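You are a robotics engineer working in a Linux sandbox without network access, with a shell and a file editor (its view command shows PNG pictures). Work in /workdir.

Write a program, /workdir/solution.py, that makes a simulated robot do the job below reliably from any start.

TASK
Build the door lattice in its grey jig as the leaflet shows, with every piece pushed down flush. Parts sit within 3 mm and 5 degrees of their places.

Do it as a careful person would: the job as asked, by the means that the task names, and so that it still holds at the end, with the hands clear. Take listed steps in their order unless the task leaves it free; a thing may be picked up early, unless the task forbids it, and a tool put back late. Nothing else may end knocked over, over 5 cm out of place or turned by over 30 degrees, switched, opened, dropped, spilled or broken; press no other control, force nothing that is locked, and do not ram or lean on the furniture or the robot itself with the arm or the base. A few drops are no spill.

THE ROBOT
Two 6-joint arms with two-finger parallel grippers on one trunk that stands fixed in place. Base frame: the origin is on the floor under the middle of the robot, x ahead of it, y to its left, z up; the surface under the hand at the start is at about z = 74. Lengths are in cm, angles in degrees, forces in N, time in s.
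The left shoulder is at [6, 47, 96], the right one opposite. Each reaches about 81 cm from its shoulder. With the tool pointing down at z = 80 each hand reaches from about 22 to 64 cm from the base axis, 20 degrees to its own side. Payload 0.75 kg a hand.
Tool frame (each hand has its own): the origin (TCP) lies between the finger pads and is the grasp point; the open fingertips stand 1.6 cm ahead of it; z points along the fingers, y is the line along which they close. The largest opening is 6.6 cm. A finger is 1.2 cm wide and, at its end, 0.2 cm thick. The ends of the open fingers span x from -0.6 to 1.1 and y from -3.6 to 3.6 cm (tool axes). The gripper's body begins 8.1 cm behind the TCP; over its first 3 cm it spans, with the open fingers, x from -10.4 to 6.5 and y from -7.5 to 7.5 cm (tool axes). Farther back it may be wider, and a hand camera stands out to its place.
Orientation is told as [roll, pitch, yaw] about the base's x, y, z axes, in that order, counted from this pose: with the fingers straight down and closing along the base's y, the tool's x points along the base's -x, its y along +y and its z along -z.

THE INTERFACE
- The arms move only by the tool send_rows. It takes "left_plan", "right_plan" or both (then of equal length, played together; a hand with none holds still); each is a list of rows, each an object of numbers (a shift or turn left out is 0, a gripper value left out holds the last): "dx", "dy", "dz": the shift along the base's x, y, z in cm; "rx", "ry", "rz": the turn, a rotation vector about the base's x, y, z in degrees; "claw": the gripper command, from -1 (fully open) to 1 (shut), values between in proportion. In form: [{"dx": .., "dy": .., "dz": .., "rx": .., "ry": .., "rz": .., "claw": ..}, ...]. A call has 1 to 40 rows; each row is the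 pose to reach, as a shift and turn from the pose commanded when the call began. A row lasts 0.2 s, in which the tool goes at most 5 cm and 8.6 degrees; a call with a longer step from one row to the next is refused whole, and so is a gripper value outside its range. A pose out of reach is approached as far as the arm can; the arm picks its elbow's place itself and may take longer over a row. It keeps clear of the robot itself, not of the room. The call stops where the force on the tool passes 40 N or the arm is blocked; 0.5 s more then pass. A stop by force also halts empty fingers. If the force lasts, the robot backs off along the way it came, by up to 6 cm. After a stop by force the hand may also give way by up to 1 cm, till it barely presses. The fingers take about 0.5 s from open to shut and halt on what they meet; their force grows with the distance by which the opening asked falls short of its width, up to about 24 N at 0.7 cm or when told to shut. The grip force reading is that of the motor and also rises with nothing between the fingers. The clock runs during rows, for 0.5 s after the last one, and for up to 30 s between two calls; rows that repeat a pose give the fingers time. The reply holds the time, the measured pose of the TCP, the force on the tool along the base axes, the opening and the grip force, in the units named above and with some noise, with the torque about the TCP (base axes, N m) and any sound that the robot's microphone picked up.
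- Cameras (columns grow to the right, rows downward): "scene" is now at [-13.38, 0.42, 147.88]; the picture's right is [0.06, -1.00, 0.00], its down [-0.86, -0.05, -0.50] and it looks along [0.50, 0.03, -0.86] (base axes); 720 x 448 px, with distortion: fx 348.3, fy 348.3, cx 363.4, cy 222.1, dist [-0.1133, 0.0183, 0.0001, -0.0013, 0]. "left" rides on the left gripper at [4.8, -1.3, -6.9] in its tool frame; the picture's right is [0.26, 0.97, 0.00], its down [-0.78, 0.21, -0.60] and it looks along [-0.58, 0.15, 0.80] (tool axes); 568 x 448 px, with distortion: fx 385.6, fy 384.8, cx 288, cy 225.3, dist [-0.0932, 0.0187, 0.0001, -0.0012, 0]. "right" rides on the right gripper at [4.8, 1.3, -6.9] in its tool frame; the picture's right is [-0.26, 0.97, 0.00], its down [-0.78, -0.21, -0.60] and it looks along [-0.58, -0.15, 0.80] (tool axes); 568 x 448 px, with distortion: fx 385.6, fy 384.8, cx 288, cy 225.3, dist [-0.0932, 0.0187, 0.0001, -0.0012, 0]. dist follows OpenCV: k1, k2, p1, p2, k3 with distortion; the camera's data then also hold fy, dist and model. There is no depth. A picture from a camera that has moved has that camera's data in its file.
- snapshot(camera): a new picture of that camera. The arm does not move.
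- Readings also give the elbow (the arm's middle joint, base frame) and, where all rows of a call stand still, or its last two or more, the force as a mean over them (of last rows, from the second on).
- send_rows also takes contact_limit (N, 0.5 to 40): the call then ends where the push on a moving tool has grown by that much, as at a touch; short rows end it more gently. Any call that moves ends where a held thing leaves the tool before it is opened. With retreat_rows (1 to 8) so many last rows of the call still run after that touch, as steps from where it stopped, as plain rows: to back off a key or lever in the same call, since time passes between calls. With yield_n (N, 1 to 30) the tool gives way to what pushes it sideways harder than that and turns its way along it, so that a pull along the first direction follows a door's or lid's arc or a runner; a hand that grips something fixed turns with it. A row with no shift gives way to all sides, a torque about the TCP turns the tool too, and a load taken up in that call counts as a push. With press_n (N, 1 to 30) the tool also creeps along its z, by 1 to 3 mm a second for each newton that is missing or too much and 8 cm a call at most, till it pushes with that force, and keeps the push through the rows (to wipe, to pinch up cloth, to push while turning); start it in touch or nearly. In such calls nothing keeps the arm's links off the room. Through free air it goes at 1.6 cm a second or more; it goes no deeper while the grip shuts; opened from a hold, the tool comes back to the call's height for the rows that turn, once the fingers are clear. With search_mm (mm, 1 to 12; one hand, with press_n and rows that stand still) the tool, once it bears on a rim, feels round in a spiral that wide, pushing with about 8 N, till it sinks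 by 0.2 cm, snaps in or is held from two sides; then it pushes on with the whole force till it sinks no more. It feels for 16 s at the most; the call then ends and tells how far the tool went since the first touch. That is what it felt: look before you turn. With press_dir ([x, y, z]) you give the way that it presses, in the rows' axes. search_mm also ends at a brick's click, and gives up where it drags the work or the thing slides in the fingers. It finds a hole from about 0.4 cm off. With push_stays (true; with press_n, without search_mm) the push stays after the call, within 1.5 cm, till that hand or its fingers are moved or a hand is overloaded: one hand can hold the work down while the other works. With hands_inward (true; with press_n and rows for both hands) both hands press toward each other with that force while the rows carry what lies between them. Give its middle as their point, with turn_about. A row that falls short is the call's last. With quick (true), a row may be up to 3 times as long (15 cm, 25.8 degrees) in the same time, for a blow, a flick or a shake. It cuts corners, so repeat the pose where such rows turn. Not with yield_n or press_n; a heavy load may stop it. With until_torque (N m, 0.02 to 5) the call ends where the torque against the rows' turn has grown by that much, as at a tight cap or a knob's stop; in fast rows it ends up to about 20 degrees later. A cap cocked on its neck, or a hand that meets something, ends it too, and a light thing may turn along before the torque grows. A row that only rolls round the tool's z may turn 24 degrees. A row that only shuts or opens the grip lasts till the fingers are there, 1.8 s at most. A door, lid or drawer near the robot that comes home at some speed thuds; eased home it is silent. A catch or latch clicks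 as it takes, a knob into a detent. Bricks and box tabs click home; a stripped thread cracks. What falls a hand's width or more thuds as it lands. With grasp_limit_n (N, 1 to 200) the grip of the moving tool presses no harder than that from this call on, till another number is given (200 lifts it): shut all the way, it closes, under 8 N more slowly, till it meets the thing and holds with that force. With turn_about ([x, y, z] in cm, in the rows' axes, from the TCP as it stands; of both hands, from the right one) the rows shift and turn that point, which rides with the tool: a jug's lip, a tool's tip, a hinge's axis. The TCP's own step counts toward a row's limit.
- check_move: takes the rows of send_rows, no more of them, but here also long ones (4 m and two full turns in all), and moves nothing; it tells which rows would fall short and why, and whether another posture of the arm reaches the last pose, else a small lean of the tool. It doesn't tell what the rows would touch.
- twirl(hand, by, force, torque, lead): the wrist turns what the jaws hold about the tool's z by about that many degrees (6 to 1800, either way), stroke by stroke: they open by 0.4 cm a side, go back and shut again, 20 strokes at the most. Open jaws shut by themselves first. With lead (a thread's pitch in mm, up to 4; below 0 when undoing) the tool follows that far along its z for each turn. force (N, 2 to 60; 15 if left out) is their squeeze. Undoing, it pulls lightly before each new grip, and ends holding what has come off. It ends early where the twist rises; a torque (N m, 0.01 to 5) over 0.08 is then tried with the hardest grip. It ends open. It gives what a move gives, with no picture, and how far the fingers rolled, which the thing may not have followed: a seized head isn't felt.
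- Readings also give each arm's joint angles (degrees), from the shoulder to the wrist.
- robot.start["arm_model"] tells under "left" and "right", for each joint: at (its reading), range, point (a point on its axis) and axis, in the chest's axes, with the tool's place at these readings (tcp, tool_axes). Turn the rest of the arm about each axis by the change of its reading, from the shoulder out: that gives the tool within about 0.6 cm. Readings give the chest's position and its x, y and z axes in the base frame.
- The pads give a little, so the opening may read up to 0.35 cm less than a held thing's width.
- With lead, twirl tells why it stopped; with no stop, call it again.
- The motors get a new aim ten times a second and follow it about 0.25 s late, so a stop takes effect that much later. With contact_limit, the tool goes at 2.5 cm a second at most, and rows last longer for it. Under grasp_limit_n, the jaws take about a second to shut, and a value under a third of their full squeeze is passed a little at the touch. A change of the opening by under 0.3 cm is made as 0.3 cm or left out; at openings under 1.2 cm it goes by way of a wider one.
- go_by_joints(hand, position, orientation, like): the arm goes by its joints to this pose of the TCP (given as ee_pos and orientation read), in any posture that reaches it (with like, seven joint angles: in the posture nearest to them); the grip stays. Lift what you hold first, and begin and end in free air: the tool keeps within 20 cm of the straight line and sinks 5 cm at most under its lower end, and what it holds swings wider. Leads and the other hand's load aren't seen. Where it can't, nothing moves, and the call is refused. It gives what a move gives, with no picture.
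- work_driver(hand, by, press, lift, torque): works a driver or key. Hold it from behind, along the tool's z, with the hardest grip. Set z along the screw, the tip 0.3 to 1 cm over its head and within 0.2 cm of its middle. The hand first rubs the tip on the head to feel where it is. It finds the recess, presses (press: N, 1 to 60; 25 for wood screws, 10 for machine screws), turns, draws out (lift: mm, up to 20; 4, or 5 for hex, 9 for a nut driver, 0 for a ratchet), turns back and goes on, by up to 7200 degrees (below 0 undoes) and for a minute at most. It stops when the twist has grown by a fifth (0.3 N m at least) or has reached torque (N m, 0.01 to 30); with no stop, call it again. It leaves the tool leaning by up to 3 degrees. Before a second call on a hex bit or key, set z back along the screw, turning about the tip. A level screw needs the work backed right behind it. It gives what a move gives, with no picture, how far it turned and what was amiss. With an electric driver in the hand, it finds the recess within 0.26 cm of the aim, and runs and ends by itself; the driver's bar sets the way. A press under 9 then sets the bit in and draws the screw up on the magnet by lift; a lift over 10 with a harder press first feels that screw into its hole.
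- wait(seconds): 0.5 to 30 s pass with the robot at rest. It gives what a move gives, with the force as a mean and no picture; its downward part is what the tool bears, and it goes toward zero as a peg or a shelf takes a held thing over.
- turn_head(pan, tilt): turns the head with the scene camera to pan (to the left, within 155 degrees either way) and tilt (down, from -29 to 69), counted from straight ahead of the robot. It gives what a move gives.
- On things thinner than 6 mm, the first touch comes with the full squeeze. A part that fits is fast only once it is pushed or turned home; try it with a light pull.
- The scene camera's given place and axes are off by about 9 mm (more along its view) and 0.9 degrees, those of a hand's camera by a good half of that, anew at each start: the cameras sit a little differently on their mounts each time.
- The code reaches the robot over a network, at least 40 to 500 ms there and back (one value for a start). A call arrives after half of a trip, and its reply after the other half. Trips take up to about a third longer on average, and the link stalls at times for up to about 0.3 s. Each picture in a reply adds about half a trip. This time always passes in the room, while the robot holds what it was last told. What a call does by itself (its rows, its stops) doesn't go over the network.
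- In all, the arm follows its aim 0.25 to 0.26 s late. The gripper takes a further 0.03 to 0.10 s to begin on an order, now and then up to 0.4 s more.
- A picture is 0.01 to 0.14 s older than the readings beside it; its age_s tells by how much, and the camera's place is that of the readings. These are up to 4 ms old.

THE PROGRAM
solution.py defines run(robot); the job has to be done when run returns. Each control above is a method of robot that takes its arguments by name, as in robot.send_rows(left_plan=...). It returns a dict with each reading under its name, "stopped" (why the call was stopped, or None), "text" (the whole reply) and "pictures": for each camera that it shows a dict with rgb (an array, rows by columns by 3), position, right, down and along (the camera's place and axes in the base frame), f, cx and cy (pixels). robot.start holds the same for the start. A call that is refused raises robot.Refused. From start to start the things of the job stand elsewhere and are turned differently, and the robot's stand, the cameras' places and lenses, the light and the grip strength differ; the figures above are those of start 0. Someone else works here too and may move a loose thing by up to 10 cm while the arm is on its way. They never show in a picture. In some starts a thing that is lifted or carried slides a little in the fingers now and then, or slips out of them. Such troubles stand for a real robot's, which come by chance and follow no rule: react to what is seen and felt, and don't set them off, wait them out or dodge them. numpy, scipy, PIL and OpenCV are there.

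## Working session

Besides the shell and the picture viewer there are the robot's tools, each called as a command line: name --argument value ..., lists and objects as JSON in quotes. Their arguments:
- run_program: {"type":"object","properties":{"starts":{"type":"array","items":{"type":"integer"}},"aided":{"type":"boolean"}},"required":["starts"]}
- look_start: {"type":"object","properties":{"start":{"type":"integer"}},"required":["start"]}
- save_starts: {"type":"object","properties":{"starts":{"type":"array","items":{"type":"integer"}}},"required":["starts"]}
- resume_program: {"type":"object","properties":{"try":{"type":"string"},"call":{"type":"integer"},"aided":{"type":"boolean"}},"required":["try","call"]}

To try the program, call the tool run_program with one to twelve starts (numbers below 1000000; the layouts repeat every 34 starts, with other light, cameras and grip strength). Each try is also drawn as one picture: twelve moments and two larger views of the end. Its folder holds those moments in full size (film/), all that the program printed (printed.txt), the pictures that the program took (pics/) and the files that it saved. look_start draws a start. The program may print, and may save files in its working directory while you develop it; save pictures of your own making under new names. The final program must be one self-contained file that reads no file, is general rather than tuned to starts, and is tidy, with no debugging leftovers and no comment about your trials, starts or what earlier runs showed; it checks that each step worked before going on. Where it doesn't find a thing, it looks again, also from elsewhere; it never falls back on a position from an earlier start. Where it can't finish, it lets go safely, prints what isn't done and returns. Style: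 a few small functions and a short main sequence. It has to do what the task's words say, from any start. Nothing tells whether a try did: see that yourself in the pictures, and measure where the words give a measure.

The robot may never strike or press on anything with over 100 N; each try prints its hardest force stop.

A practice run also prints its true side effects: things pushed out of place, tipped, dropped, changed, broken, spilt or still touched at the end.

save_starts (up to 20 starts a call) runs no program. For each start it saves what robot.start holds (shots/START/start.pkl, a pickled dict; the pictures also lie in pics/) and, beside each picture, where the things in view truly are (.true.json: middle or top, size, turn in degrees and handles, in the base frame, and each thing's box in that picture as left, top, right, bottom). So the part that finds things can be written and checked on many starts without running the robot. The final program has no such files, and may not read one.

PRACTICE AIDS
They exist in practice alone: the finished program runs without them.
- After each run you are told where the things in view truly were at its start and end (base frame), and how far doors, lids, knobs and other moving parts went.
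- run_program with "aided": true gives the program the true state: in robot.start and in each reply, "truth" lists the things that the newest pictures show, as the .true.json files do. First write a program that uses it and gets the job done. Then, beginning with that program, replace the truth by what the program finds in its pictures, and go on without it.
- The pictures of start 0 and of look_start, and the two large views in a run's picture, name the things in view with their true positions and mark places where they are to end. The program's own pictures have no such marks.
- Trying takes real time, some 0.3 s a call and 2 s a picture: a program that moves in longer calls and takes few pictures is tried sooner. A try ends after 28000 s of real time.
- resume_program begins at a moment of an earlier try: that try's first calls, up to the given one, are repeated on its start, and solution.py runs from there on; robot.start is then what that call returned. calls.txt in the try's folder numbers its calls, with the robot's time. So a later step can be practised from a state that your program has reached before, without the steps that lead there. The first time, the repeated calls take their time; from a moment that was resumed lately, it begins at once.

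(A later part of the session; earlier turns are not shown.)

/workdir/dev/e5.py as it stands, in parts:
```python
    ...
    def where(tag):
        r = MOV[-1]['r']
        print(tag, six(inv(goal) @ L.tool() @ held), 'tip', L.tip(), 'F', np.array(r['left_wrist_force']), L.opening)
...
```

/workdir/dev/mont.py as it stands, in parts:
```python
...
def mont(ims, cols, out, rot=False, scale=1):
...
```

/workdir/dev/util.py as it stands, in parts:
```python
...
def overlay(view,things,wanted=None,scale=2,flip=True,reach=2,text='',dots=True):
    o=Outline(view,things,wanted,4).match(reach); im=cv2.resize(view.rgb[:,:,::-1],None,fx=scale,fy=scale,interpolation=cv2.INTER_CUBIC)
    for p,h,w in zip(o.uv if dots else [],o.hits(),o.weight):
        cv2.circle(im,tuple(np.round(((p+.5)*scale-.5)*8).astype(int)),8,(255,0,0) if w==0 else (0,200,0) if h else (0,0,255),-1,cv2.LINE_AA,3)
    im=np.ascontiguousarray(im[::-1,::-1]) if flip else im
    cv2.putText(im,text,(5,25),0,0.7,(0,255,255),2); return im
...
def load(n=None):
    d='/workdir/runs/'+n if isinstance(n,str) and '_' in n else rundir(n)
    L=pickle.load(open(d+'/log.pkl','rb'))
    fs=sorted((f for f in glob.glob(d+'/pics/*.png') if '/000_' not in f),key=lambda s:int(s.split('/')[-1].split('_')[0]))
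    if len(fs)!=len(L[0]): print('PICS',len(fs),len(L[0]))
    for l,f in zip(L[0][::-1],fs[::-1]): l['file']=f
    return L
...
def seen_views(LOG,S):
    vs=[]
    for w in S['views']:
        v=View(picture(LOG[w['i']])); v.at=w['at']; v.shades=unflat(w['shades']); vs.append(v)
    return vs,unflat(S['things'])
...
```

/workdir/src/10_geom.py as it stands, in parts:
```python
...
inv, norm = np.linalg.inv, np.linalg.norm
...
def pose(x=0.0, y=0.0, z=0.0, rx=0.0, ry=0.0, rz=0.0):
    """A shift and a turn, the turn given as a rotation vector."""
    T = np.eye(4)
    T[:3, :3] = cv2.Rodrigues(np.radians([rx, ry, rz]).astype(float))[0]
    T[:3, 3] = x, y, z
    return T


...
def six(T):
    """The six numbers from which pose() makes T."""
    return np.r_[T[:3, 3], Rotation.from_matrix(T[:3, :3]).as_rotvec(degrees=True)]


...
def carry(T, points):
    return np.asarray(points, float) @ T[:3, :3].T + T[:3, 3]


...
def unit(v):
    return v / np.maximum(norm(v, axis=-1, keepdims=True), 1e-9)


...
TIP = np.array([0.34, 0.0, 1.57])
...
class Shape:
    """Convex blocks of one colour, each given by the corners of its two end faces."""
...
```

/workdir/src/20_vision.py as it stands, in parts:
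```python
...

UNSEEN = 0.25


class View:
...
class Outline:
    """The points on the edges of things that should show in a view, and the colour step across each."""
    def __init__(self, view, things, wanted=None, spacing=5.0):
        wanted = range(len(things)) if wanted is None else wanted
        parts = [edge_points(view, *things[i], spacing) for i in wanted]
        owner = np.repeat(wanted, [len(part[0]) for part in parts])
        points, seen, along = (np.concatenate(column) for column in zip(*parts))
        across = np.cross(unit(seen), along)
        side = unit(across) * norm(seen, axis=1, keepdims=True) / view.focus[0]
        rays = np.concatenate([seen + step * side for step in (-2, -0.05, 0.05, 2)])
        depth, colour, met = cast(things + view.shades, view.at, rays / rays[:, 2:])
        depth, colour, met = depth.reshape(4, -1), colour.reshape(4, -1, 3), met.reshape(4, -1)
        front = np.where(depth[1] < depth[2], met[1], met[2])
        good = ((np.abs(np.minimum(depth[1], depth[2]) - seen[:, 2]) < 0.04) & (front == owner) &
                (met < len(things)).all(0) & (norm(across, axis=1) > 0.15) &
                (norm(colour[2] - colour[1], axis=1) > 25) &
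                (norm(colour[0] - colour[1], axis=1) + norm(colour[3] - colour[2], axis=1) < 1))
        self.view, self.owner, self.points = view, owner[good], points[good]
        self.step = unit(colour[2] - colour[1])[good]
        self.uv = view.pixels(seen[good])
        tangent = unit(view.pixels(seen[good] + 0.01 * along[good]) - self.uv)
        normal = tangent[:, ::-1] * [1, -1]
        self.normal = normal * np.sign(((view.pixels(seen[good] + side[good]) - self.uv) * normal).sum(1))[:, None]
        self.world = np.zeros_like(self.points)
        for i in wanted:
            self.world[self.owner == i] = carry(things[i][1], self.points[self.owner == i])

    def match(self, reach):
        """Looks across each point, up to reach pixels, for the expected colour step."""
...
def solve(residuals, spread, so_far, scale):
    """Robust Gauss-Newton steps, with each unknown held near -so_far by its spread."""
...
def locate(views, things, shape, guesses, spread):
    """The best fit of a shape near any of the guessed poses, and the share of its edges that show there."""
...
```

View /workdir/tmp/s.png

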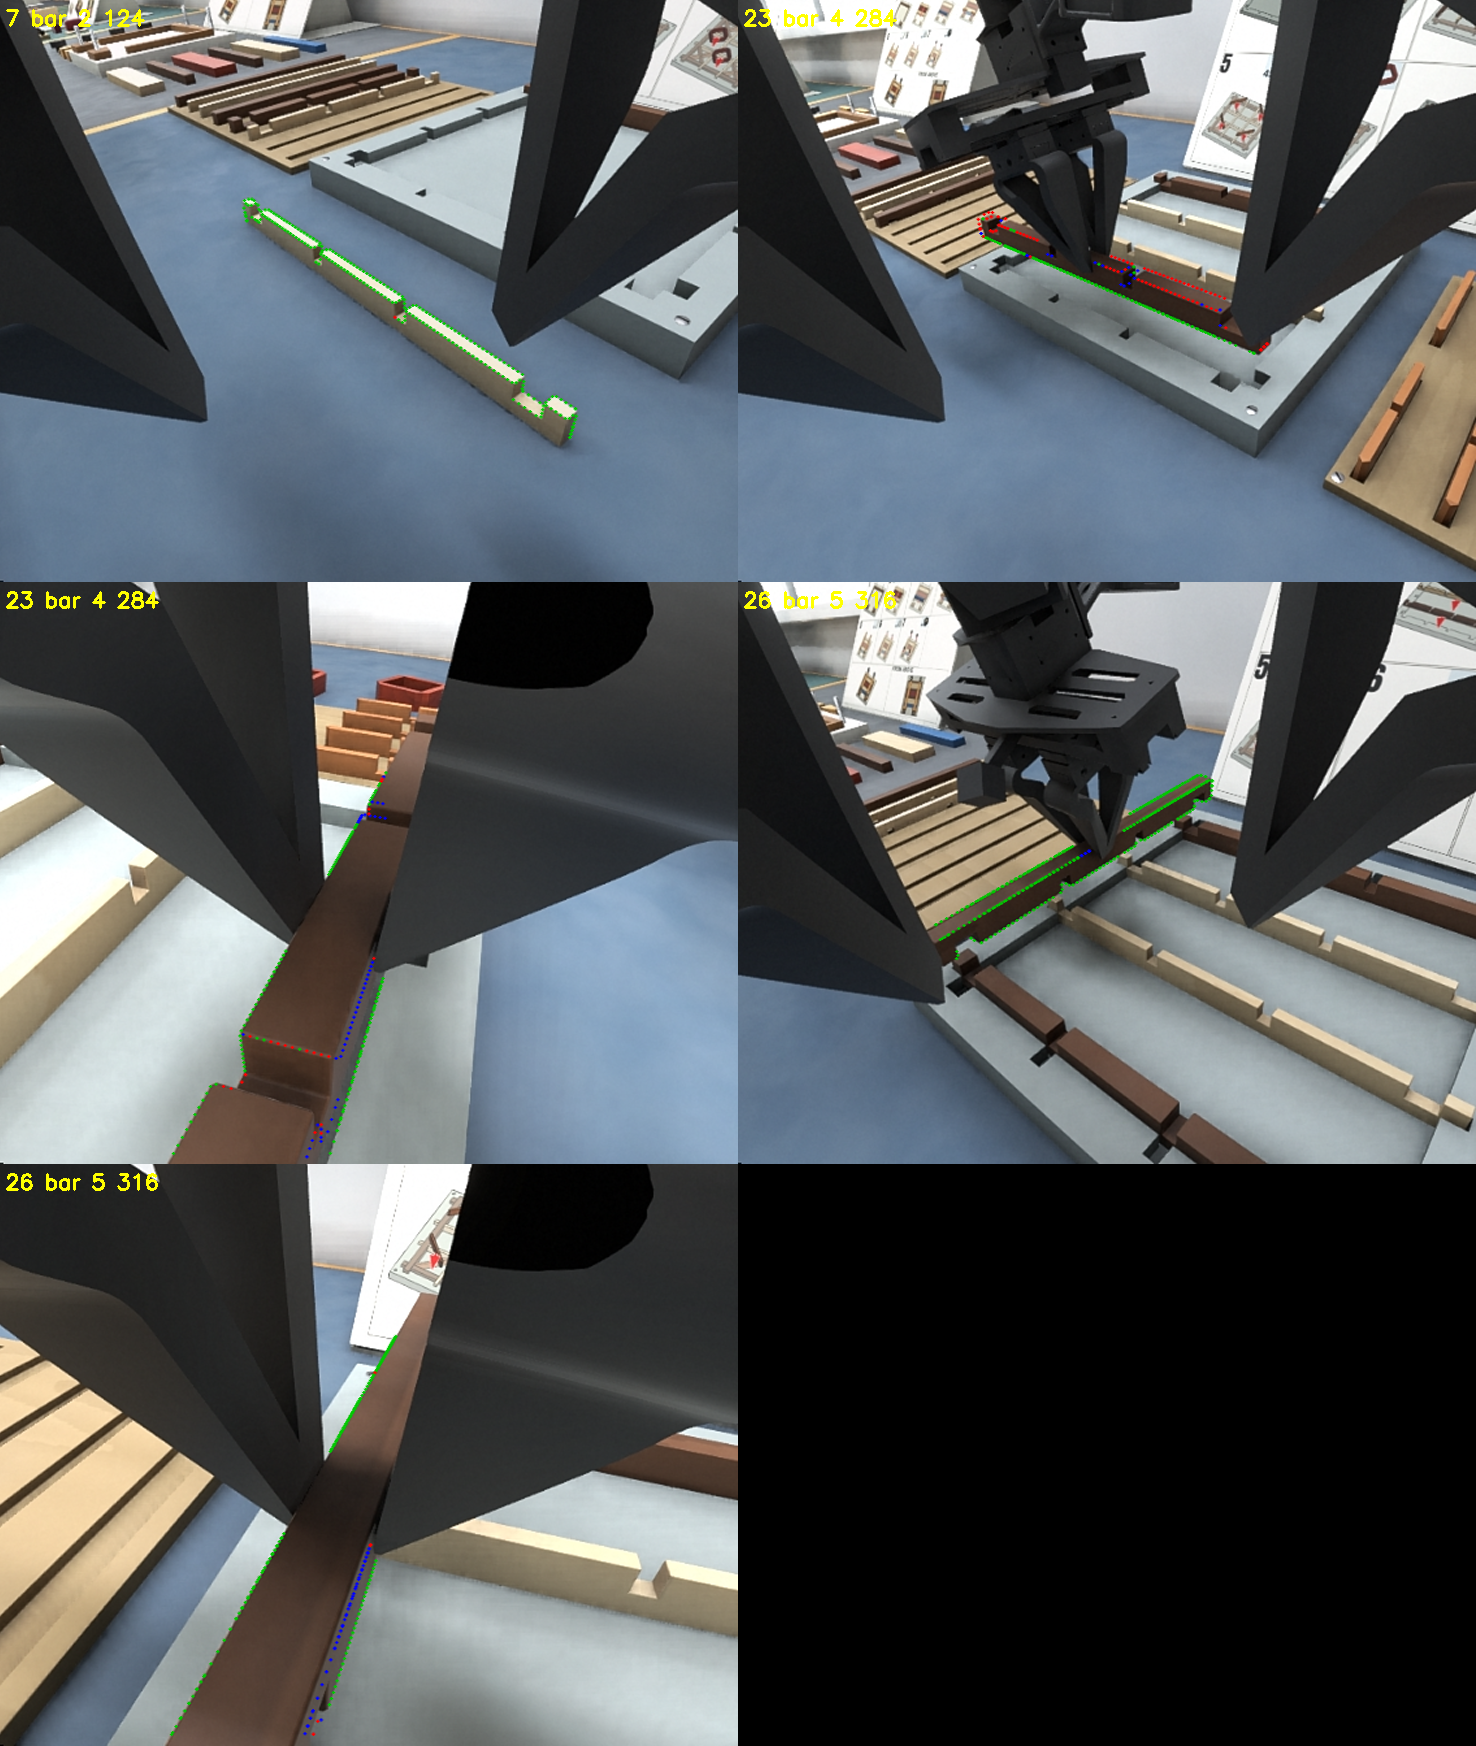

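```bash
cd /workdir && cat > dev/g1.py <<'E'
exec(open('/workdir/dev/util.py').read())
import re
def joint(views, things, shape, at, spread, cam, reaches=(5,3,2)):
    sp=np.r_[spread, np.tile(cam,len(views))]; so_far=np.zeros(len(sp))
    for reach in reaches:
        outlines=[Outline(v, things+[(shape,at)], None, 4).match(reach) for v in views]
        own=np.concatenate([o.owner==len(things) for o in outlines])
        def misses(x):
            moved=at@pose(*x[:6])
            return np.concatenate([o.misses(carry(pose(*c)@inv(o.view.at), np.where((o.owner==len(things))[:,None],carry(moved,o.points),o.world))) for o,c in zip(outlines,x[6:].reshape(-1,6))])
        weight=np.concatenate([o.weight for o in outlines])
        step=solve(lambda x: weight*misses(x), sp, so_far, max(reach/5,.5))
        hits=(weight>0)&(np.abs(misses(step))<1)
        at=at@pose(*step[:6]); so_far+=step
        for v,c in zip(views,step[6:].reshape(-1,6)): v.at=v.at@inv(pose(*c))
    return at,hits[own].mean(),hits[~own].mean(),so_far
for run in sys.argv[1:]:
    LOG,MOV,KEEP,start,SEEN,POINTS=load(run)
    lines=open(f'/workdir/runs/{run}/printed.txt').read().split('\n')
    meas=[l for l in lines if 'measure ' in l and 'measured' not in l]
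    for k,S in enumerate(SEEN):
        at=S['things'][-1][1]
        if len(S['views'])==2 and at[2,3]>2 and at[0,3]>-15 and k<int(40):
            vs,th=seen_views(LOG,S); m=meas[k]; d=np.array(re.findall(r'\[([^\]]*)\]',m)[0].split(),float); guess=at@inv(pose(*d))
            F,sh,sb,sf=joint(vs,th[:-1],th[-1][0],at,np.array([.3,.1,.3,.5,2,.5]),np.array([.1]*3+[.2]*3))
            print(k,S['name'],m.split()[3],d,'->',round(sh,2),round(sb,2),six(inv(guess)@F),'own',sf[12:])
E
time python3 dev/g1.py 032_start0 032_start3 032_start6 2>&1 | sed 's/  */ /g'
```

```text
3 bar 1 0.9 [-0.05 0.29 0.1 2.25 0.17 0.89] -> 0.91 0.74 [-0.04 0.29 0.1 2.38 0.2 0.92] own [ 0.02 0. 0. 0.02 -0.07 -0.04]
8 bar 2 0.72 [-0.34 0.03 0.29 2.96 0.52 -0.36] -> 0.71 0.8 [-0.37 -0. 0.33 3.83 0.46 -0.38] own [-0.08 -0.1 0.02 -0.24 0.25 -0.16]
11 bar 2 0.73 [-0.41 0.02 0.28 2.86 0.62 -0.34] -> 0.73 0.81 [-0.44 -0. 0.31 3.51 0.51 -0.45] own [-0.09 -0.11 0.04 -0.29 0.23 -0.14]
14 bar 2 0.7 [-0.37 0.01 0.31 3.13 0.65 -0.31] -> 0.7 0.81 [-0.4 -0.02 0.34 3.84 0.6 -0.36] own [-0.08 -0.1 0.04 -0.26 0.21 -0.11]
17 bar 2 0.71 [-0.3 0. 0.25 2.55 0.47 -0.28] -> 0.71 0.8 [-0.34 -0.03 0.28 3.1 0.43 -0.31] own [-0.08 -0.11 0.03 -0.3 0.24 -0.18]
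20 bar 3 0.65 [-0.06 -0.04 0.1 -1.04 0.13 0.03] -> 0.65 0.89 [-0.01 -0.09 0.06 -1.57 0.25 -0.03] own [-0.03 -0.04 0. -0.21 0.05 0.06]
23 bar 4 0.58 [-0.17 -0.15 0.23 -1.71 -0.13 0.35] -> 0.64 0.85 [-0.09 -0.09 0.18 -3.4 0.02 0.46] own [-0.06 -0.08 -0. -0.15 0.18 0.38]
26 bar 5 0.9 [ 0.15 0.03 0.13 -1.89 0.45 -0.09] -> 0.89 0.87 [ 0.14 0.02 0.13 -1.89 0.47 -0.1 ] own [-0.01 -0. 0. -0.03 0.01 0.03]
37 bar 5 0.79 [-0.12 0. 0.08 -1.37 -0.28 0.25] -> 0.75 0.48 [-0.02 -0. 0.09 -1.74 -0.25 0.22] own [-0.04 0.08 0.07 0.15 0.09 -0.03]
3 bar 1 0.87 [ 0.14 0.34 -0.09 1.88 -0.1 0.57] -> 0.87 0.69 [ 0.14 0.35 -0.1 2.04 -0.17 0.35] own [ 0.02 0.04 0.02 0.17 -0.11 0.01]
8 bar 2 0.58 [ 0.07 0.16 -0.02 1.37 -0.42 -1.43] -> 0.58 0.8 [ 0.09 0.18 -0.03 1.63 -0.55 -1.57] own [-0.01 -0.01 0. -0.04 0.02 -0.03]
11 bar 2 0.63 [-0.14 0. -0.19 1.93 -1.59 -0.29] -> 0.63 0.8 [-0.12 0.02 -0.2 2.62 -1.78 -0.47] own [-0.01 -0.01 0. -0.03 0.02 -0.01]
14 bar 3 0.62 [ 0.11 -0.35 -0.12 -1.51 -0.53 0.76] -> 0.61 0.84 [ 0.11 -0.35 -0.12 -1.87 -0.59 0.81] own [-0. -0.02 -0.01 -0.07 0. 0.01]
17 bar 3 0.62 [ 0.24 0.12 0.26 2.62 -2.16 -0.79] -> 0.61 0.85 [ 0.23 0.12 0.27 3.19 -2.07 -0.62] own [ 0.04 -0.04 -0.01 -0.17 -0.12 -0.05]
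20 bar 4 0.59 [ 0.07 -0.15 0.23 -4.28 -0.02 -0.07] -> 0.59 0.81 [ 0.07 -0.12 0.21 -5.28 -0.15 -0.14] own [-0.05 -0.01 0.04 -0.03 0.13 0.16]
23 bar 5 0.73 [ 0.11 0.02 -0.06 -2.29 -0.49 -0.08] -> 0.73 0.84 [ 0.1 0.02 -0.06 -2.42 -0.53 -0.08] own [-0. -0.01 -0. -0.04 -0. 0.02]
31 bar 5 0.72 [ 0.08 -0.04 0.06 -2.24 -0.49 0.29] -> 0.77 0.36 [ 0.21 -0.03 0.09 -3.85 -0.15 0.18] own [ 0.02 0.07 -0.16 0.04 -0.21 -0.27]
35 bar 6 0.87 [ 0.02 0.03 0.05 0.75 -0.32 -0.12] -> 0.85 0.83 [ 0.13 0.18 0.18 0.04 -0.72 0.38] own [ 0.3 0.05 0.13 0.37 -0.58 -0.45]
3 bar 1 0.79 [ 0.04 0.24 -0.03 3.05 -0.45 0.04] -> 0.77 0.71 [ 0.06 0.27 -0.04 2.72 -0.24 0.28] own [ 0.01 0.01 0.01 0.06 -0.05 -0. ]
8 bar 2 0.7 [-0.23 0.03 0.2 2.38 0.7 -0.36] -> 0.72 0.81 [-0.27 0.04 0.21 3.02 0.18 -0.86] own [-0.18 -0.2 0.06 -0.51 0.59 -0.39]
11 bar 2 0.68 [-0.24 0.02 0.22 2.51 0.67 -0.43] -> 0.69 0.81 [-0.29 0.01 0.24 2.98 0.31 -0.8 ] own [-0.19 -0.19 0.07 -0.48 0.57 -0.34]
14 bar 2 0.72 [-0.26 0.01 0.2 2.36 0.78 -0.36] -> 0.73 0.81 [-0.28 0.04 0.18 3.04 0.35 -0.77] own [-0.1 -0.12 0.04 -0.32 0.34 -0.23]
17 bar 2 0.68 [-0.28 0.01 0.18 2.46 0.64 -0.51] -> 0.69 0.81 [-0.34 -0. 0.2 2.9 0.34 -0.83] own [-0.16 -0.17 0.05 -0.43 0.52 -0.33]
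20 bar 2 0.72 [-0.24 0.03 0.19 2.68 0.61 -0.48] -> 0.73 0.81 [-0.25 0.07 0.17 3.15 0.35 -0.7 ] own [-0.03 -0.07 0.02 -0.19 0.16 -0.15]
23 bar 2 0.69 [-0.3 0.07 0.18 2.74 0.69 -0.64] -> 0.7 0.82 [-0.35 0.04 0.21 3.52 0.39 -0.94] own [-0.19 -0.18 0.06 -0.46 0.57 -0.33]
26 bar 2 0.69 [-0.29 0.03 0.21 2.34 0.83 -0.46] -> 0.69 0.81 [-0.33 0.05 0.21 3.01 0.35 -0.96] own [-0.16 -0.16 0.05 -0.42 0.5 -0.31]
29 bar 2 0.71 [-0.27 0.03 0.21 2.41 0.75 -0.38] -> 0.72 0.81 [-0.3 0.03 0.22 3.05 0.24 -0.85] own [-0.18 -0.18 0.06 -0.46 0.55 -0.35]
real	0m16.727s
user	0m24.181s
sys	0m0.332s
```

```bash
cd /workdir && python3 - <<'E'
exec(open('/workdir/dev/util.py').read())
L=load('032_start0')
for m in L[1]:
    if 278<m['n']<287 or 128<m['n']<140: print(m['n'],m['name'],m['r']['clock'],m['r']['left_ee_pos'],m['r']['right_ee_pos'])
print([ (l['n'],l['cam']) for l in L[0] if 278<l['n']<287 or 128<l['n']<140])
vs,th=seen_views(L[0],L[4][23]); ims=[]
a=overlay(vs[0],th,[len(th)-1],4,dots=True); ims.append(a[600:1150,650:1750])
a=overlay(vs[1],th,[len(th)-1],3,dots=True); ims.append(a[700:1340,300:1400])
vs,th=seen_views(L[0],L[4][8])
a=overlay(vs[0],th,[len(th)-1],3,dots=True); ims.append(a[300:940,300:1400])
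a=overlay(vs[1],th,[len(th)-1],2,dots=True); ims.append(a[100:740,0:1100])
mont(ims,2,'/workdir/tmp/s.png',scale=.9)
E
```

```text
129 send_rows 271.8 [36.87, 33.02, 96.18] [36.39, -11.34, 76.76]
130 send_rows 273.4 [36.87, 33.03, 96.18] [36.47, -11.28, 80.08]
131 send_rows 276.9 [36.87, 33.03, 96.18] [59.16, -11.27, 79.93]
132 send_rows 279.6 [44.24, 11.25, 90.71] [59.27, -11.22, 79.95]
133 send_rows 280.8 [44.36, 11.13, 90.73] [59.29, -11.22, 79.96]
135 send_rows 282.7 [44.38, 11.1, 90.75] [59.31, -11.23, 79.96]
137 send_rows 286.3 [37.07, 32.86, 96.09] [59.34, -11.24, 79.95]
138 send_rows 289.8 [36.99, 32.91, 96.06] [36.66, -11.57, 79.86]
139 send_rows 292.7 [26.42, 14.41, 89.76] [36.63, -11.59, 79.88]
279 send_rows 582.1 [45.67, -2.93, 80.57] [37.13, -39.15, 96.25]
280 send_rows 584.7 [45.71, -3.01, 80.56] [32.71, -17.05, 89.11]
281 send_rows 586.0 [45.71, -3.02, 80.56] [32.75, -16.98, 89.08]
283 send_rows 587.9 [45.71, -3.04, 80.57] [32.78, -16.94, 89.1]
285 send_rows 592.5 [46.0, -3.47, 78.67] [32.83, -16.87, 89.17]
286 send_rows 594.0 [45.89, -3.48, 78.51] [32.84, -16.85, 89.18]
[(134, 'left'), (136, 'right'), (282, 'right'), (284, 'left')]
```

View /workdir/tmp/s.png

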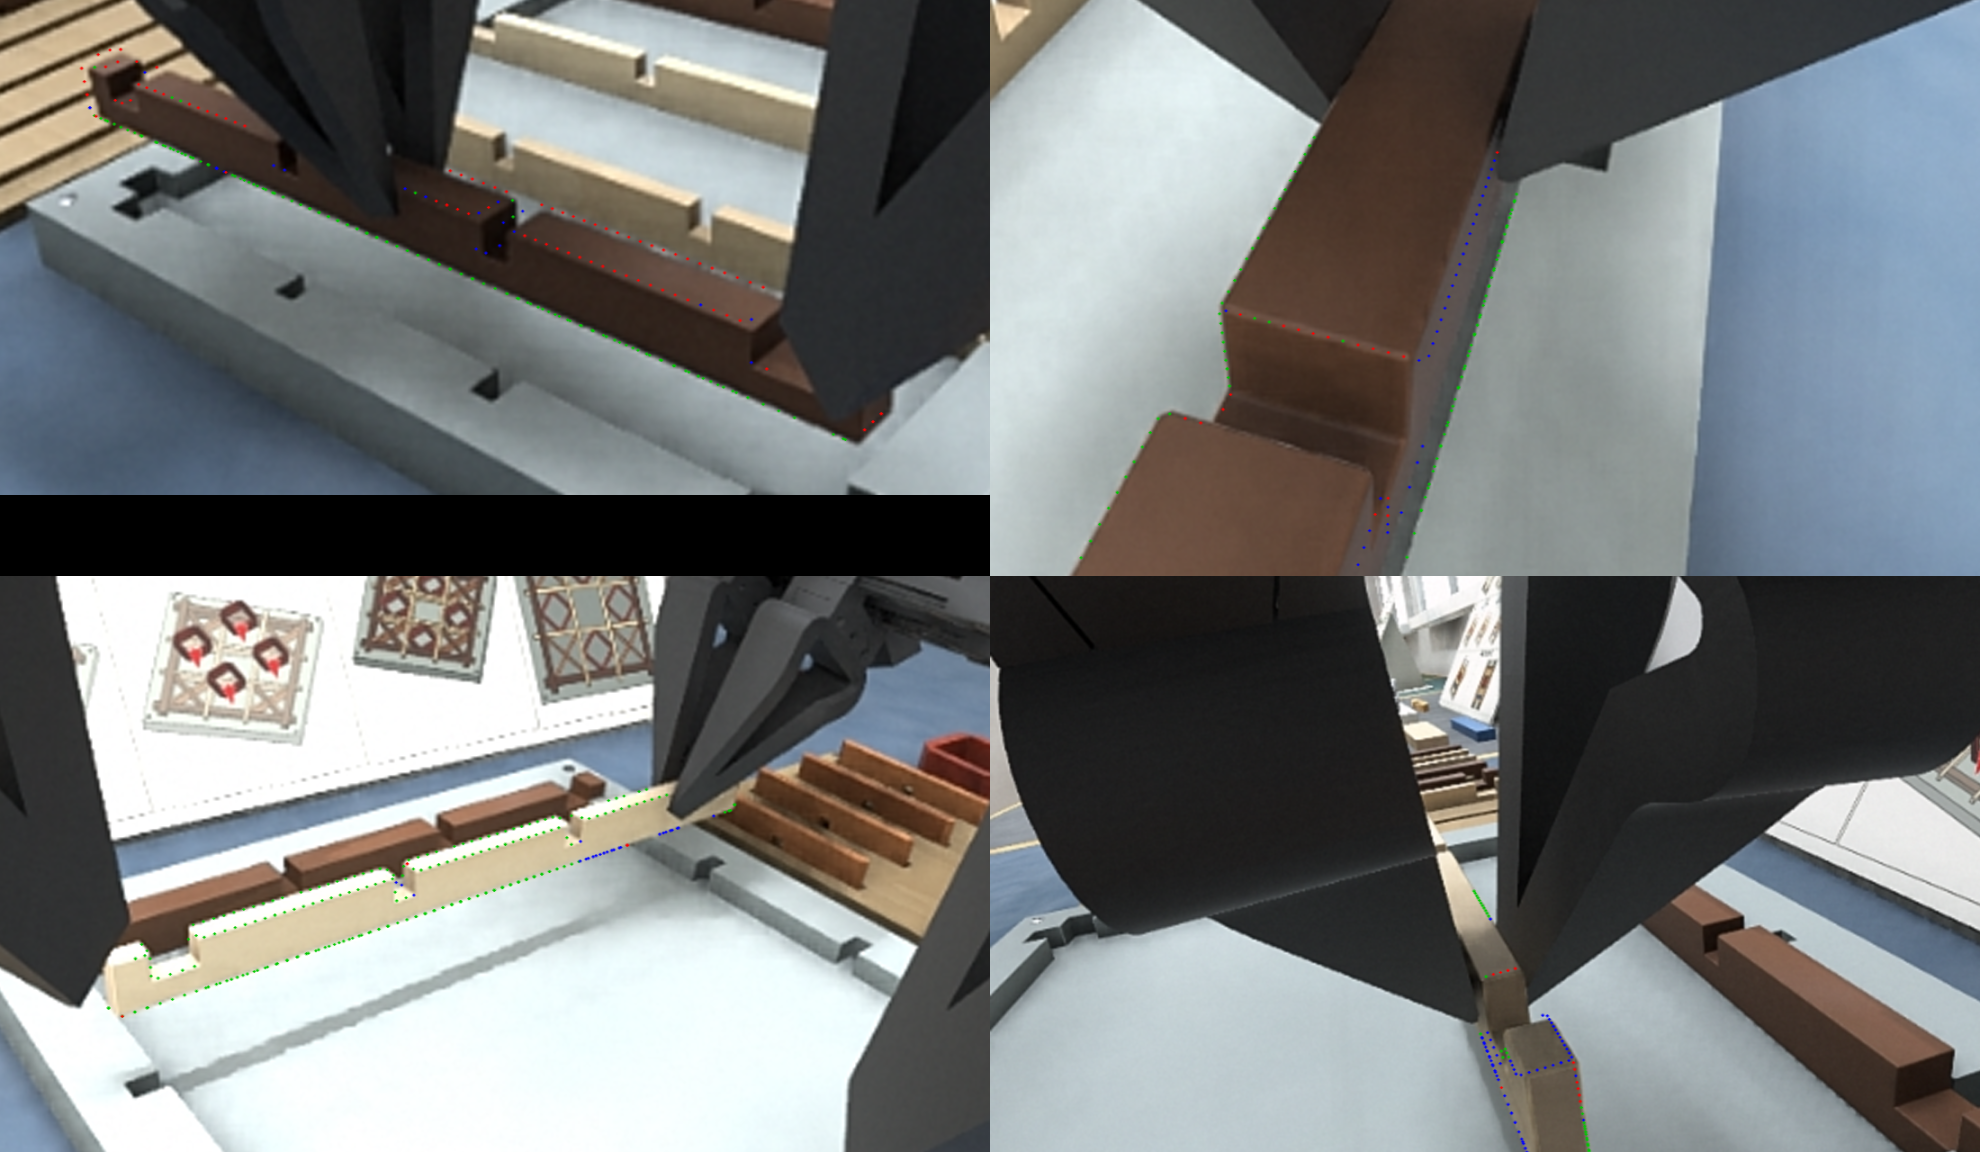

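```bash
cd /workdir && python3 - <<'E'
exec(open('/workdir/dev/util.py').read())
ims=[]
L=load('032_start3')
vs,th=seen_views(L[0],L[4][14])
g=th[-1][1]@inv(pose(0.11,-0.35,-0.12,-1.51,-0.53,0.76))
for at in (th[-1][1],g):
    t=th[:-1]+[(th[-1][0],at)]
    a=overlay(vs[0],t,[len(th)-1],3,dots=True); ims.append(a[300:940,400:1400])
    a=overlay(vs[1],t,[len(th)-1],1.5,dots=True); ims.append(a[30:670,0:1100])
mont(ims,2,'/workdir/tmp/s.png',scale=.9)
E
```

```text
(no output)
```

View /workdir/tmp/s.png

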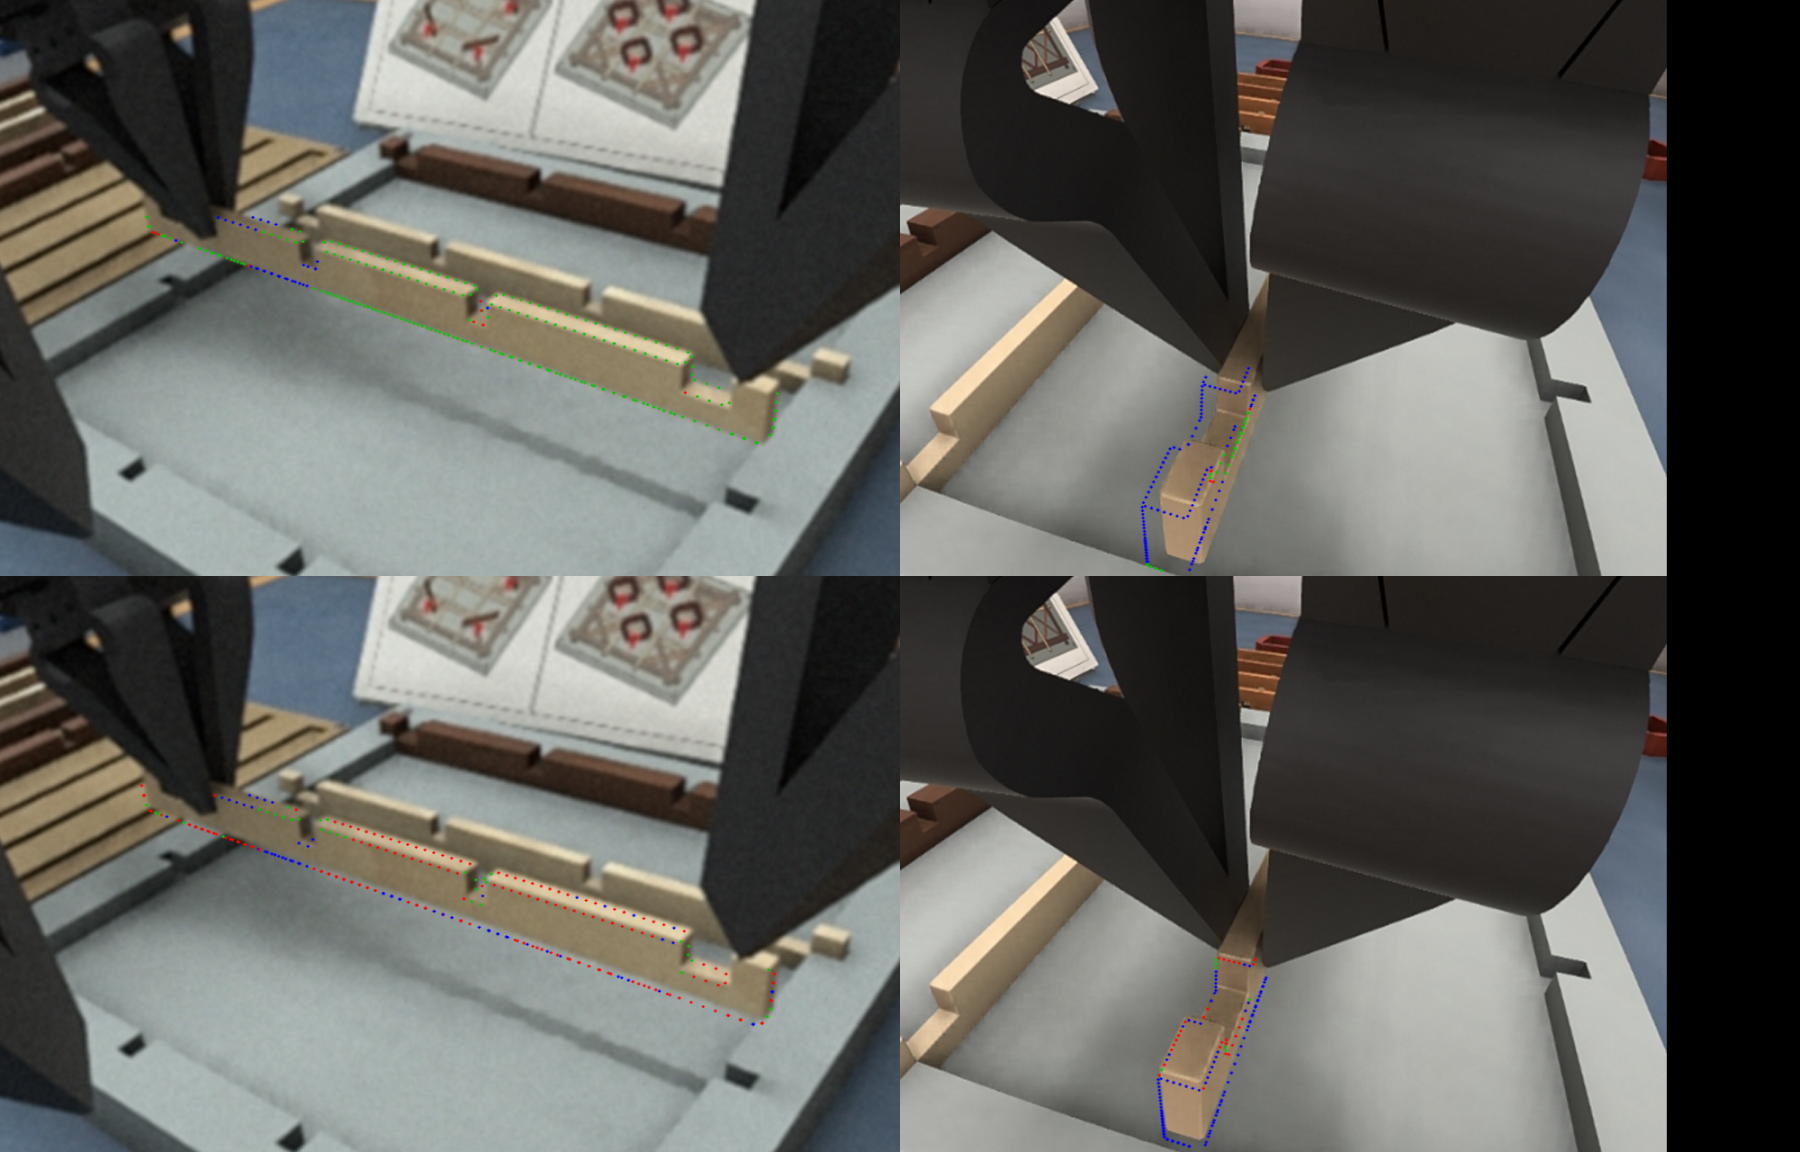

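```bash
cd /workdir && cat > dev/g2.py <<'E'
exec(open('/workdir/dev/util.py').read())
import re
def samples(run):
    LOG,MOV,KEEP,start,SEEN,POINTS=load(run)
    lines=open(f'/workdir/runs/{run}/printed.txt').read().split('\n')
    fresh=False;k=-1;out=[]
    for l in lines:
        if 'gripped' in l: fresh=True
        if l.startswith('    measure '):
            k+=1;S=SEEN[k]
            if fresh and len(S['views'])==2 and S['things'][-1][1][2,3]>1.5:
                d=np.array(re.findall(r'\[([^\]]*)\]',l)[0].split(),float); vs,th=seen_views(LOG,S)
                tool=vs[1].shades[0][1].copy(); tool[:3,3]=(vs[1].shades[0][1][:3,3]+vs[1].shades[1][1][:3,3])/2
                out.append((f"{run[-1]}#{k} {S['name']}",vs,th[:-1],th[-1][0],th[-1][1]@inv(pose(*d)),tool,d,float(l.split()[3])))
            fresh=False
    return out
E
python3 - <<'E'
import re
s=open('/workdir/src/20_vision.py').read()
s=s.replace("""UNSEEN = 0.25
""","""UNSEEN = 0.25
HUE_BOOST = 3.0 * np.eye(3) - 2.0 / 3
""")
s=s.replace("self.step = unit(colour[2] - colour[1])[good]","self.step = unit((colour[2] - colour[1])[good] @ HUE_BOOST) @ HUE_BOOST")
open('/workdir/src/20_vision.py','w').write(s)
E
cat > dev/g3.py <<'E'
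exec(open('/workdir/dev/g2.py').read())
def moved(shape,T):
    s=Shape('jig',[carry(T,b) for b in shape.blocks]); s.colour=shape.colour; return s
B=float(sys.argv[1]); HUE_BOOST=B*np.eye(3)-(B-1)/3
for run in sys.argv[2:]:
    seen=set()
    for name,vs,th,shape,guess,tool,d,sh in samples(run):
        key=(name.split(' ',1)[1],round(guess[0,3]/5))
        if key in seen: continue
        seen.add(key)
        pad=tool@pose(*TIP)@pose(z=-.5); s=moved(shape,inv(pad)@guess)
        F,share=locate(vs,th,s,[pad],np.array([.2,.04,.2,.15,2,.15]))
        print(name,sh,six(inv(pad)@guess@pose(*d)@inv(guess)@pad),'->',round(share,2),six(inv(pad)@F))
E
(python3 dev/g3.py 1 032_start3 > tmp/a1.txt &  python3 dev/g3.py 3 032_start3 > tmp/a3.txt; wait); paste -d' ' tmp/a1.txt <(sed 's/.*->/->/' tmp/a3.txt) | sed 's/  */ /g;s/\[ /[/g'
```

```text
3#1 bar 1 0.73 [-0.1 -0.05 -0.1 -1.48 0.15 0.11] -> 0.73 [-0.1 -0.04 -0.09 -0.92 0.12 0.01] -> 0.79 [-0.06 -0.03 -0.08 -0.76 0.33 -0.1 ]
3#3 bar 1 0.87 [-0.32 -0.14 0.29 -0.24 -1.88 -0.53] -> 0.87 [-0.31 -0.13 0.27 -0.09 -1.86 -0.46] -> 0.86 [-0.32 -0.14 0.3 -0.07 -1.64 -0.47]
3#6 bar 2 0.88 [-0.03 0. 0.06 -1.13 0.33 -0.02] -> 0.9 [-0.03 -0. 0.06 -0.32 0.31 -0.15] -> 0.88 [-0.02 -0.02 0.01 -0.15 0.37 -0.16]
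3#8 bar 2 0.58 [0.04 0.05 -0.06 1.9 0.42 0.55] -> 0.64 [-0.11 0.04 0.03 0.26 -0.49 0.18] -> 0.69 [-0.11 0.03 0.02 0.36 -0.41 0.2 ]
3#14 bar 3 0.62 [0.11 0.23 0.01 -1.68 0.53 -0.2 ] -> 0.63 [-0.06 0.04 -0.06 -0.45 0.1 -0.22] -> 0.75 [-0.05 0.04 -0.07 -0.53 0.17 -0.29]
3#20 bar 4 0.59 [-0.14 -0.13 -0.19 4.05 -0.02 -1.39] -> 0.62 [-0.07 -0.06 -0.11 -0.31 -0.14 0.2 ] -> 0.61 [-0.07 -0.07 -0.11 -0.3 -0.13 0.2 ]
3#23 bar 5 0.73 [0.12 -0.03 0.02 -2.13 0.49 0.85] -> 0.69 [0.13 -0.03 0.04 -0.79 0.54 0.34] -> 0.67 [0.13 -0.03 0.05 -0.6 0.56 0.29]
3#35 bar 6 0.87 [-0.01 -0.01 -0.09 0.75 0.32 -0.14] -> 0.86 [-0.02 -0.02 -0.09 0.46 0.28 0.03] -> 0.85 [-0.03 -0.03 -0.1 -0.38 0.51 -0.06]
3#39 bar 7 0.96 [-0.1 -0.01 0.04 -0.9 0.06 0.26] -> 0.94 [-0.09 -0.01 0.04 -0.31 0.08 0.14] -> 0.94 [-0.09 -0.02 0.03 0.08 0.02 0.13]
3#41 bar 7 0.6 [0.33 0.21 -0.22 1.16 0.08 0.06] -> 0.63 [0.18 -0.02 -0.02 0.12 -0.06 0.03] -> 0.69 [0.18 -0.03 -0.01 0.17 -0.04 0.06]
3#49 bar 8 0.74 [-0.02 -0.06 -0.09 -1.31 -0.73 0.02] -> 0.78 [0.01 -0.05 -0.06 -0.63 -0.74 -0.09] -> 0.81 [0.02 -0.04 -0.03 -0.28 -0.71 -0.14]
3#51 bar 8 0.72 [0.12 -0.04 -0.08 1.67 0.12 -0.36] -> 0.69 [0.12 -0.03 -0.08 0.27 0.09 -0.11] -> 0.69 [0.12 -0.04 -0.07 0.3 0.16 -0.1 ]
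3#55 strip 1 0.84 [-0.1 0. 0.04 0.95 0.18 0.08] -> 0.84 [-0.1 -0. 0.04 0.15 -0.03 0.07] -> 0.94 [-0.1 -0. 0.03 0.2 -0. 0.03]
3#62 strip 2 0.75 [-0. -0.03 0.13 0.14 -1.64 -0.14] -> 0.75 [-0.02 -0.03 0.15 0.11 -1.48 -0.15] -> 0.87 [-0.08 -0.03 0.26 0.06 -0.62 -0.1 ]
3#67 strip 3 0.83 [-0.09 0.03 -0.04 0.48 -0.53 -0.07] -> 0.87 [-0.08 0.03 -0.04 0.27 -0.43 -0.04] -> 0.91 [-0.09 0.02 -0.01 0.44 -0.36 0.1 ]
3#69 strip 3 0.57 [-0.08 0.01 -0.02 -0.28 -0.2 0.17] -> 0.58 [-0.08 0.02 -0.02 -0.06 -0.15 0.05] -> 0.79 [0.01 0.02 -0.03 -0.03 -0.32 0.1 ]
3#79 strip 4 0.43 [-0. 0.01 -0. 0.93 0.23 0.35] -> 0.4 [0. 0.02 -0. 0.17 0.02 0.12] -> 0.6 [-0.01 0.01 0.01 0.35 -0.17 0.2 ]
3#86 strip 5 0.61 [-0.05 0.02 -0.05 0.59 -0.3 0.24] -> 0.64 [-0.05 0.02 -0.05 0.23 -0.66 0.16] -> 0.85 [-0.06 0.02 -0.02 0.51 -0.62 0.19]
3#88 strip 5 0.67 [-0.18 -0.06 -0.11 -0.41 0.25 -0.09] -> 0.65 [-0.16 0.01 -0.07 -0.02 0.02 0.02] -> 0.89 [-0.14 0.07 -0.04 -0.07 0.23 0.02]
3#94 strip 6 0.58 [-0.06 -0.07 -0.01 0.42 0.19 -0.02] -> 0.57 [-0.05 -0.07 -0.02 0.04 0.21 -0.02] -> 0.59 [-0.05 -0.07 -0.02 0.07 0.24 0.01]
3#100 strip 7 0.27 [-0.02 -0.4 0.12 0.01 1.65 -0.1 ] -> 0.27 [-0.01 0.07 -0.03 0.07 -0.47 0.09] -> 0.54 [-0.05 0.07 -0.02 0.26 0.05 0.37]
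3#111 strip 8 0.38 [0.09 0.1 0.46 0.08 -6.28 -0.64] -> 0.38 [0.11 0.09 0.51 -0.03 -3.85 -0.09] -> 0.5 [0.01 -0.05 -0.01 -0.01 -0.9 0.01]
3#119 ring 1 0.9 [0.03 -0.06 -0.07 0.29 0.33 0.25] -> 0.9 [0.03 -0.06 -0.07 0.18 0.32 0.17] -> 0.97 [0.02 -0.06 -0.06 0.09 0.34 0.11]
3#126 ring 2 0.93 [-0.1 -0.02 0.01 -0.67 0.13 -0.13] -> 0.93 [-0.1 -0.01 0.01 -0.53 0.14 -0.04] -> 0.98 [-0.1 -0.01 0.01 -0.6 0.13 -0.09]
3#131 ring 3 0.57 [-0. -0.05 -0.02 0.01 -0.48 0.17] -> 0.56 [-0. -0.05 -0.02 -0.02 -0.49 0.14] -> 0.66 [-0. -0.05 -0.02 -0.08 -0.45 0.11]
3#136 ring 4 0.66 [-0.02 0.02 0.01 -0.62 -0.71 0.13] -> 0.66 [-0.02 0.02 0.02 -0.35 -0.67 0.18] -> 0.76 [-0.02 0.02 0.01 -0.38 -0.69 0.22]
```

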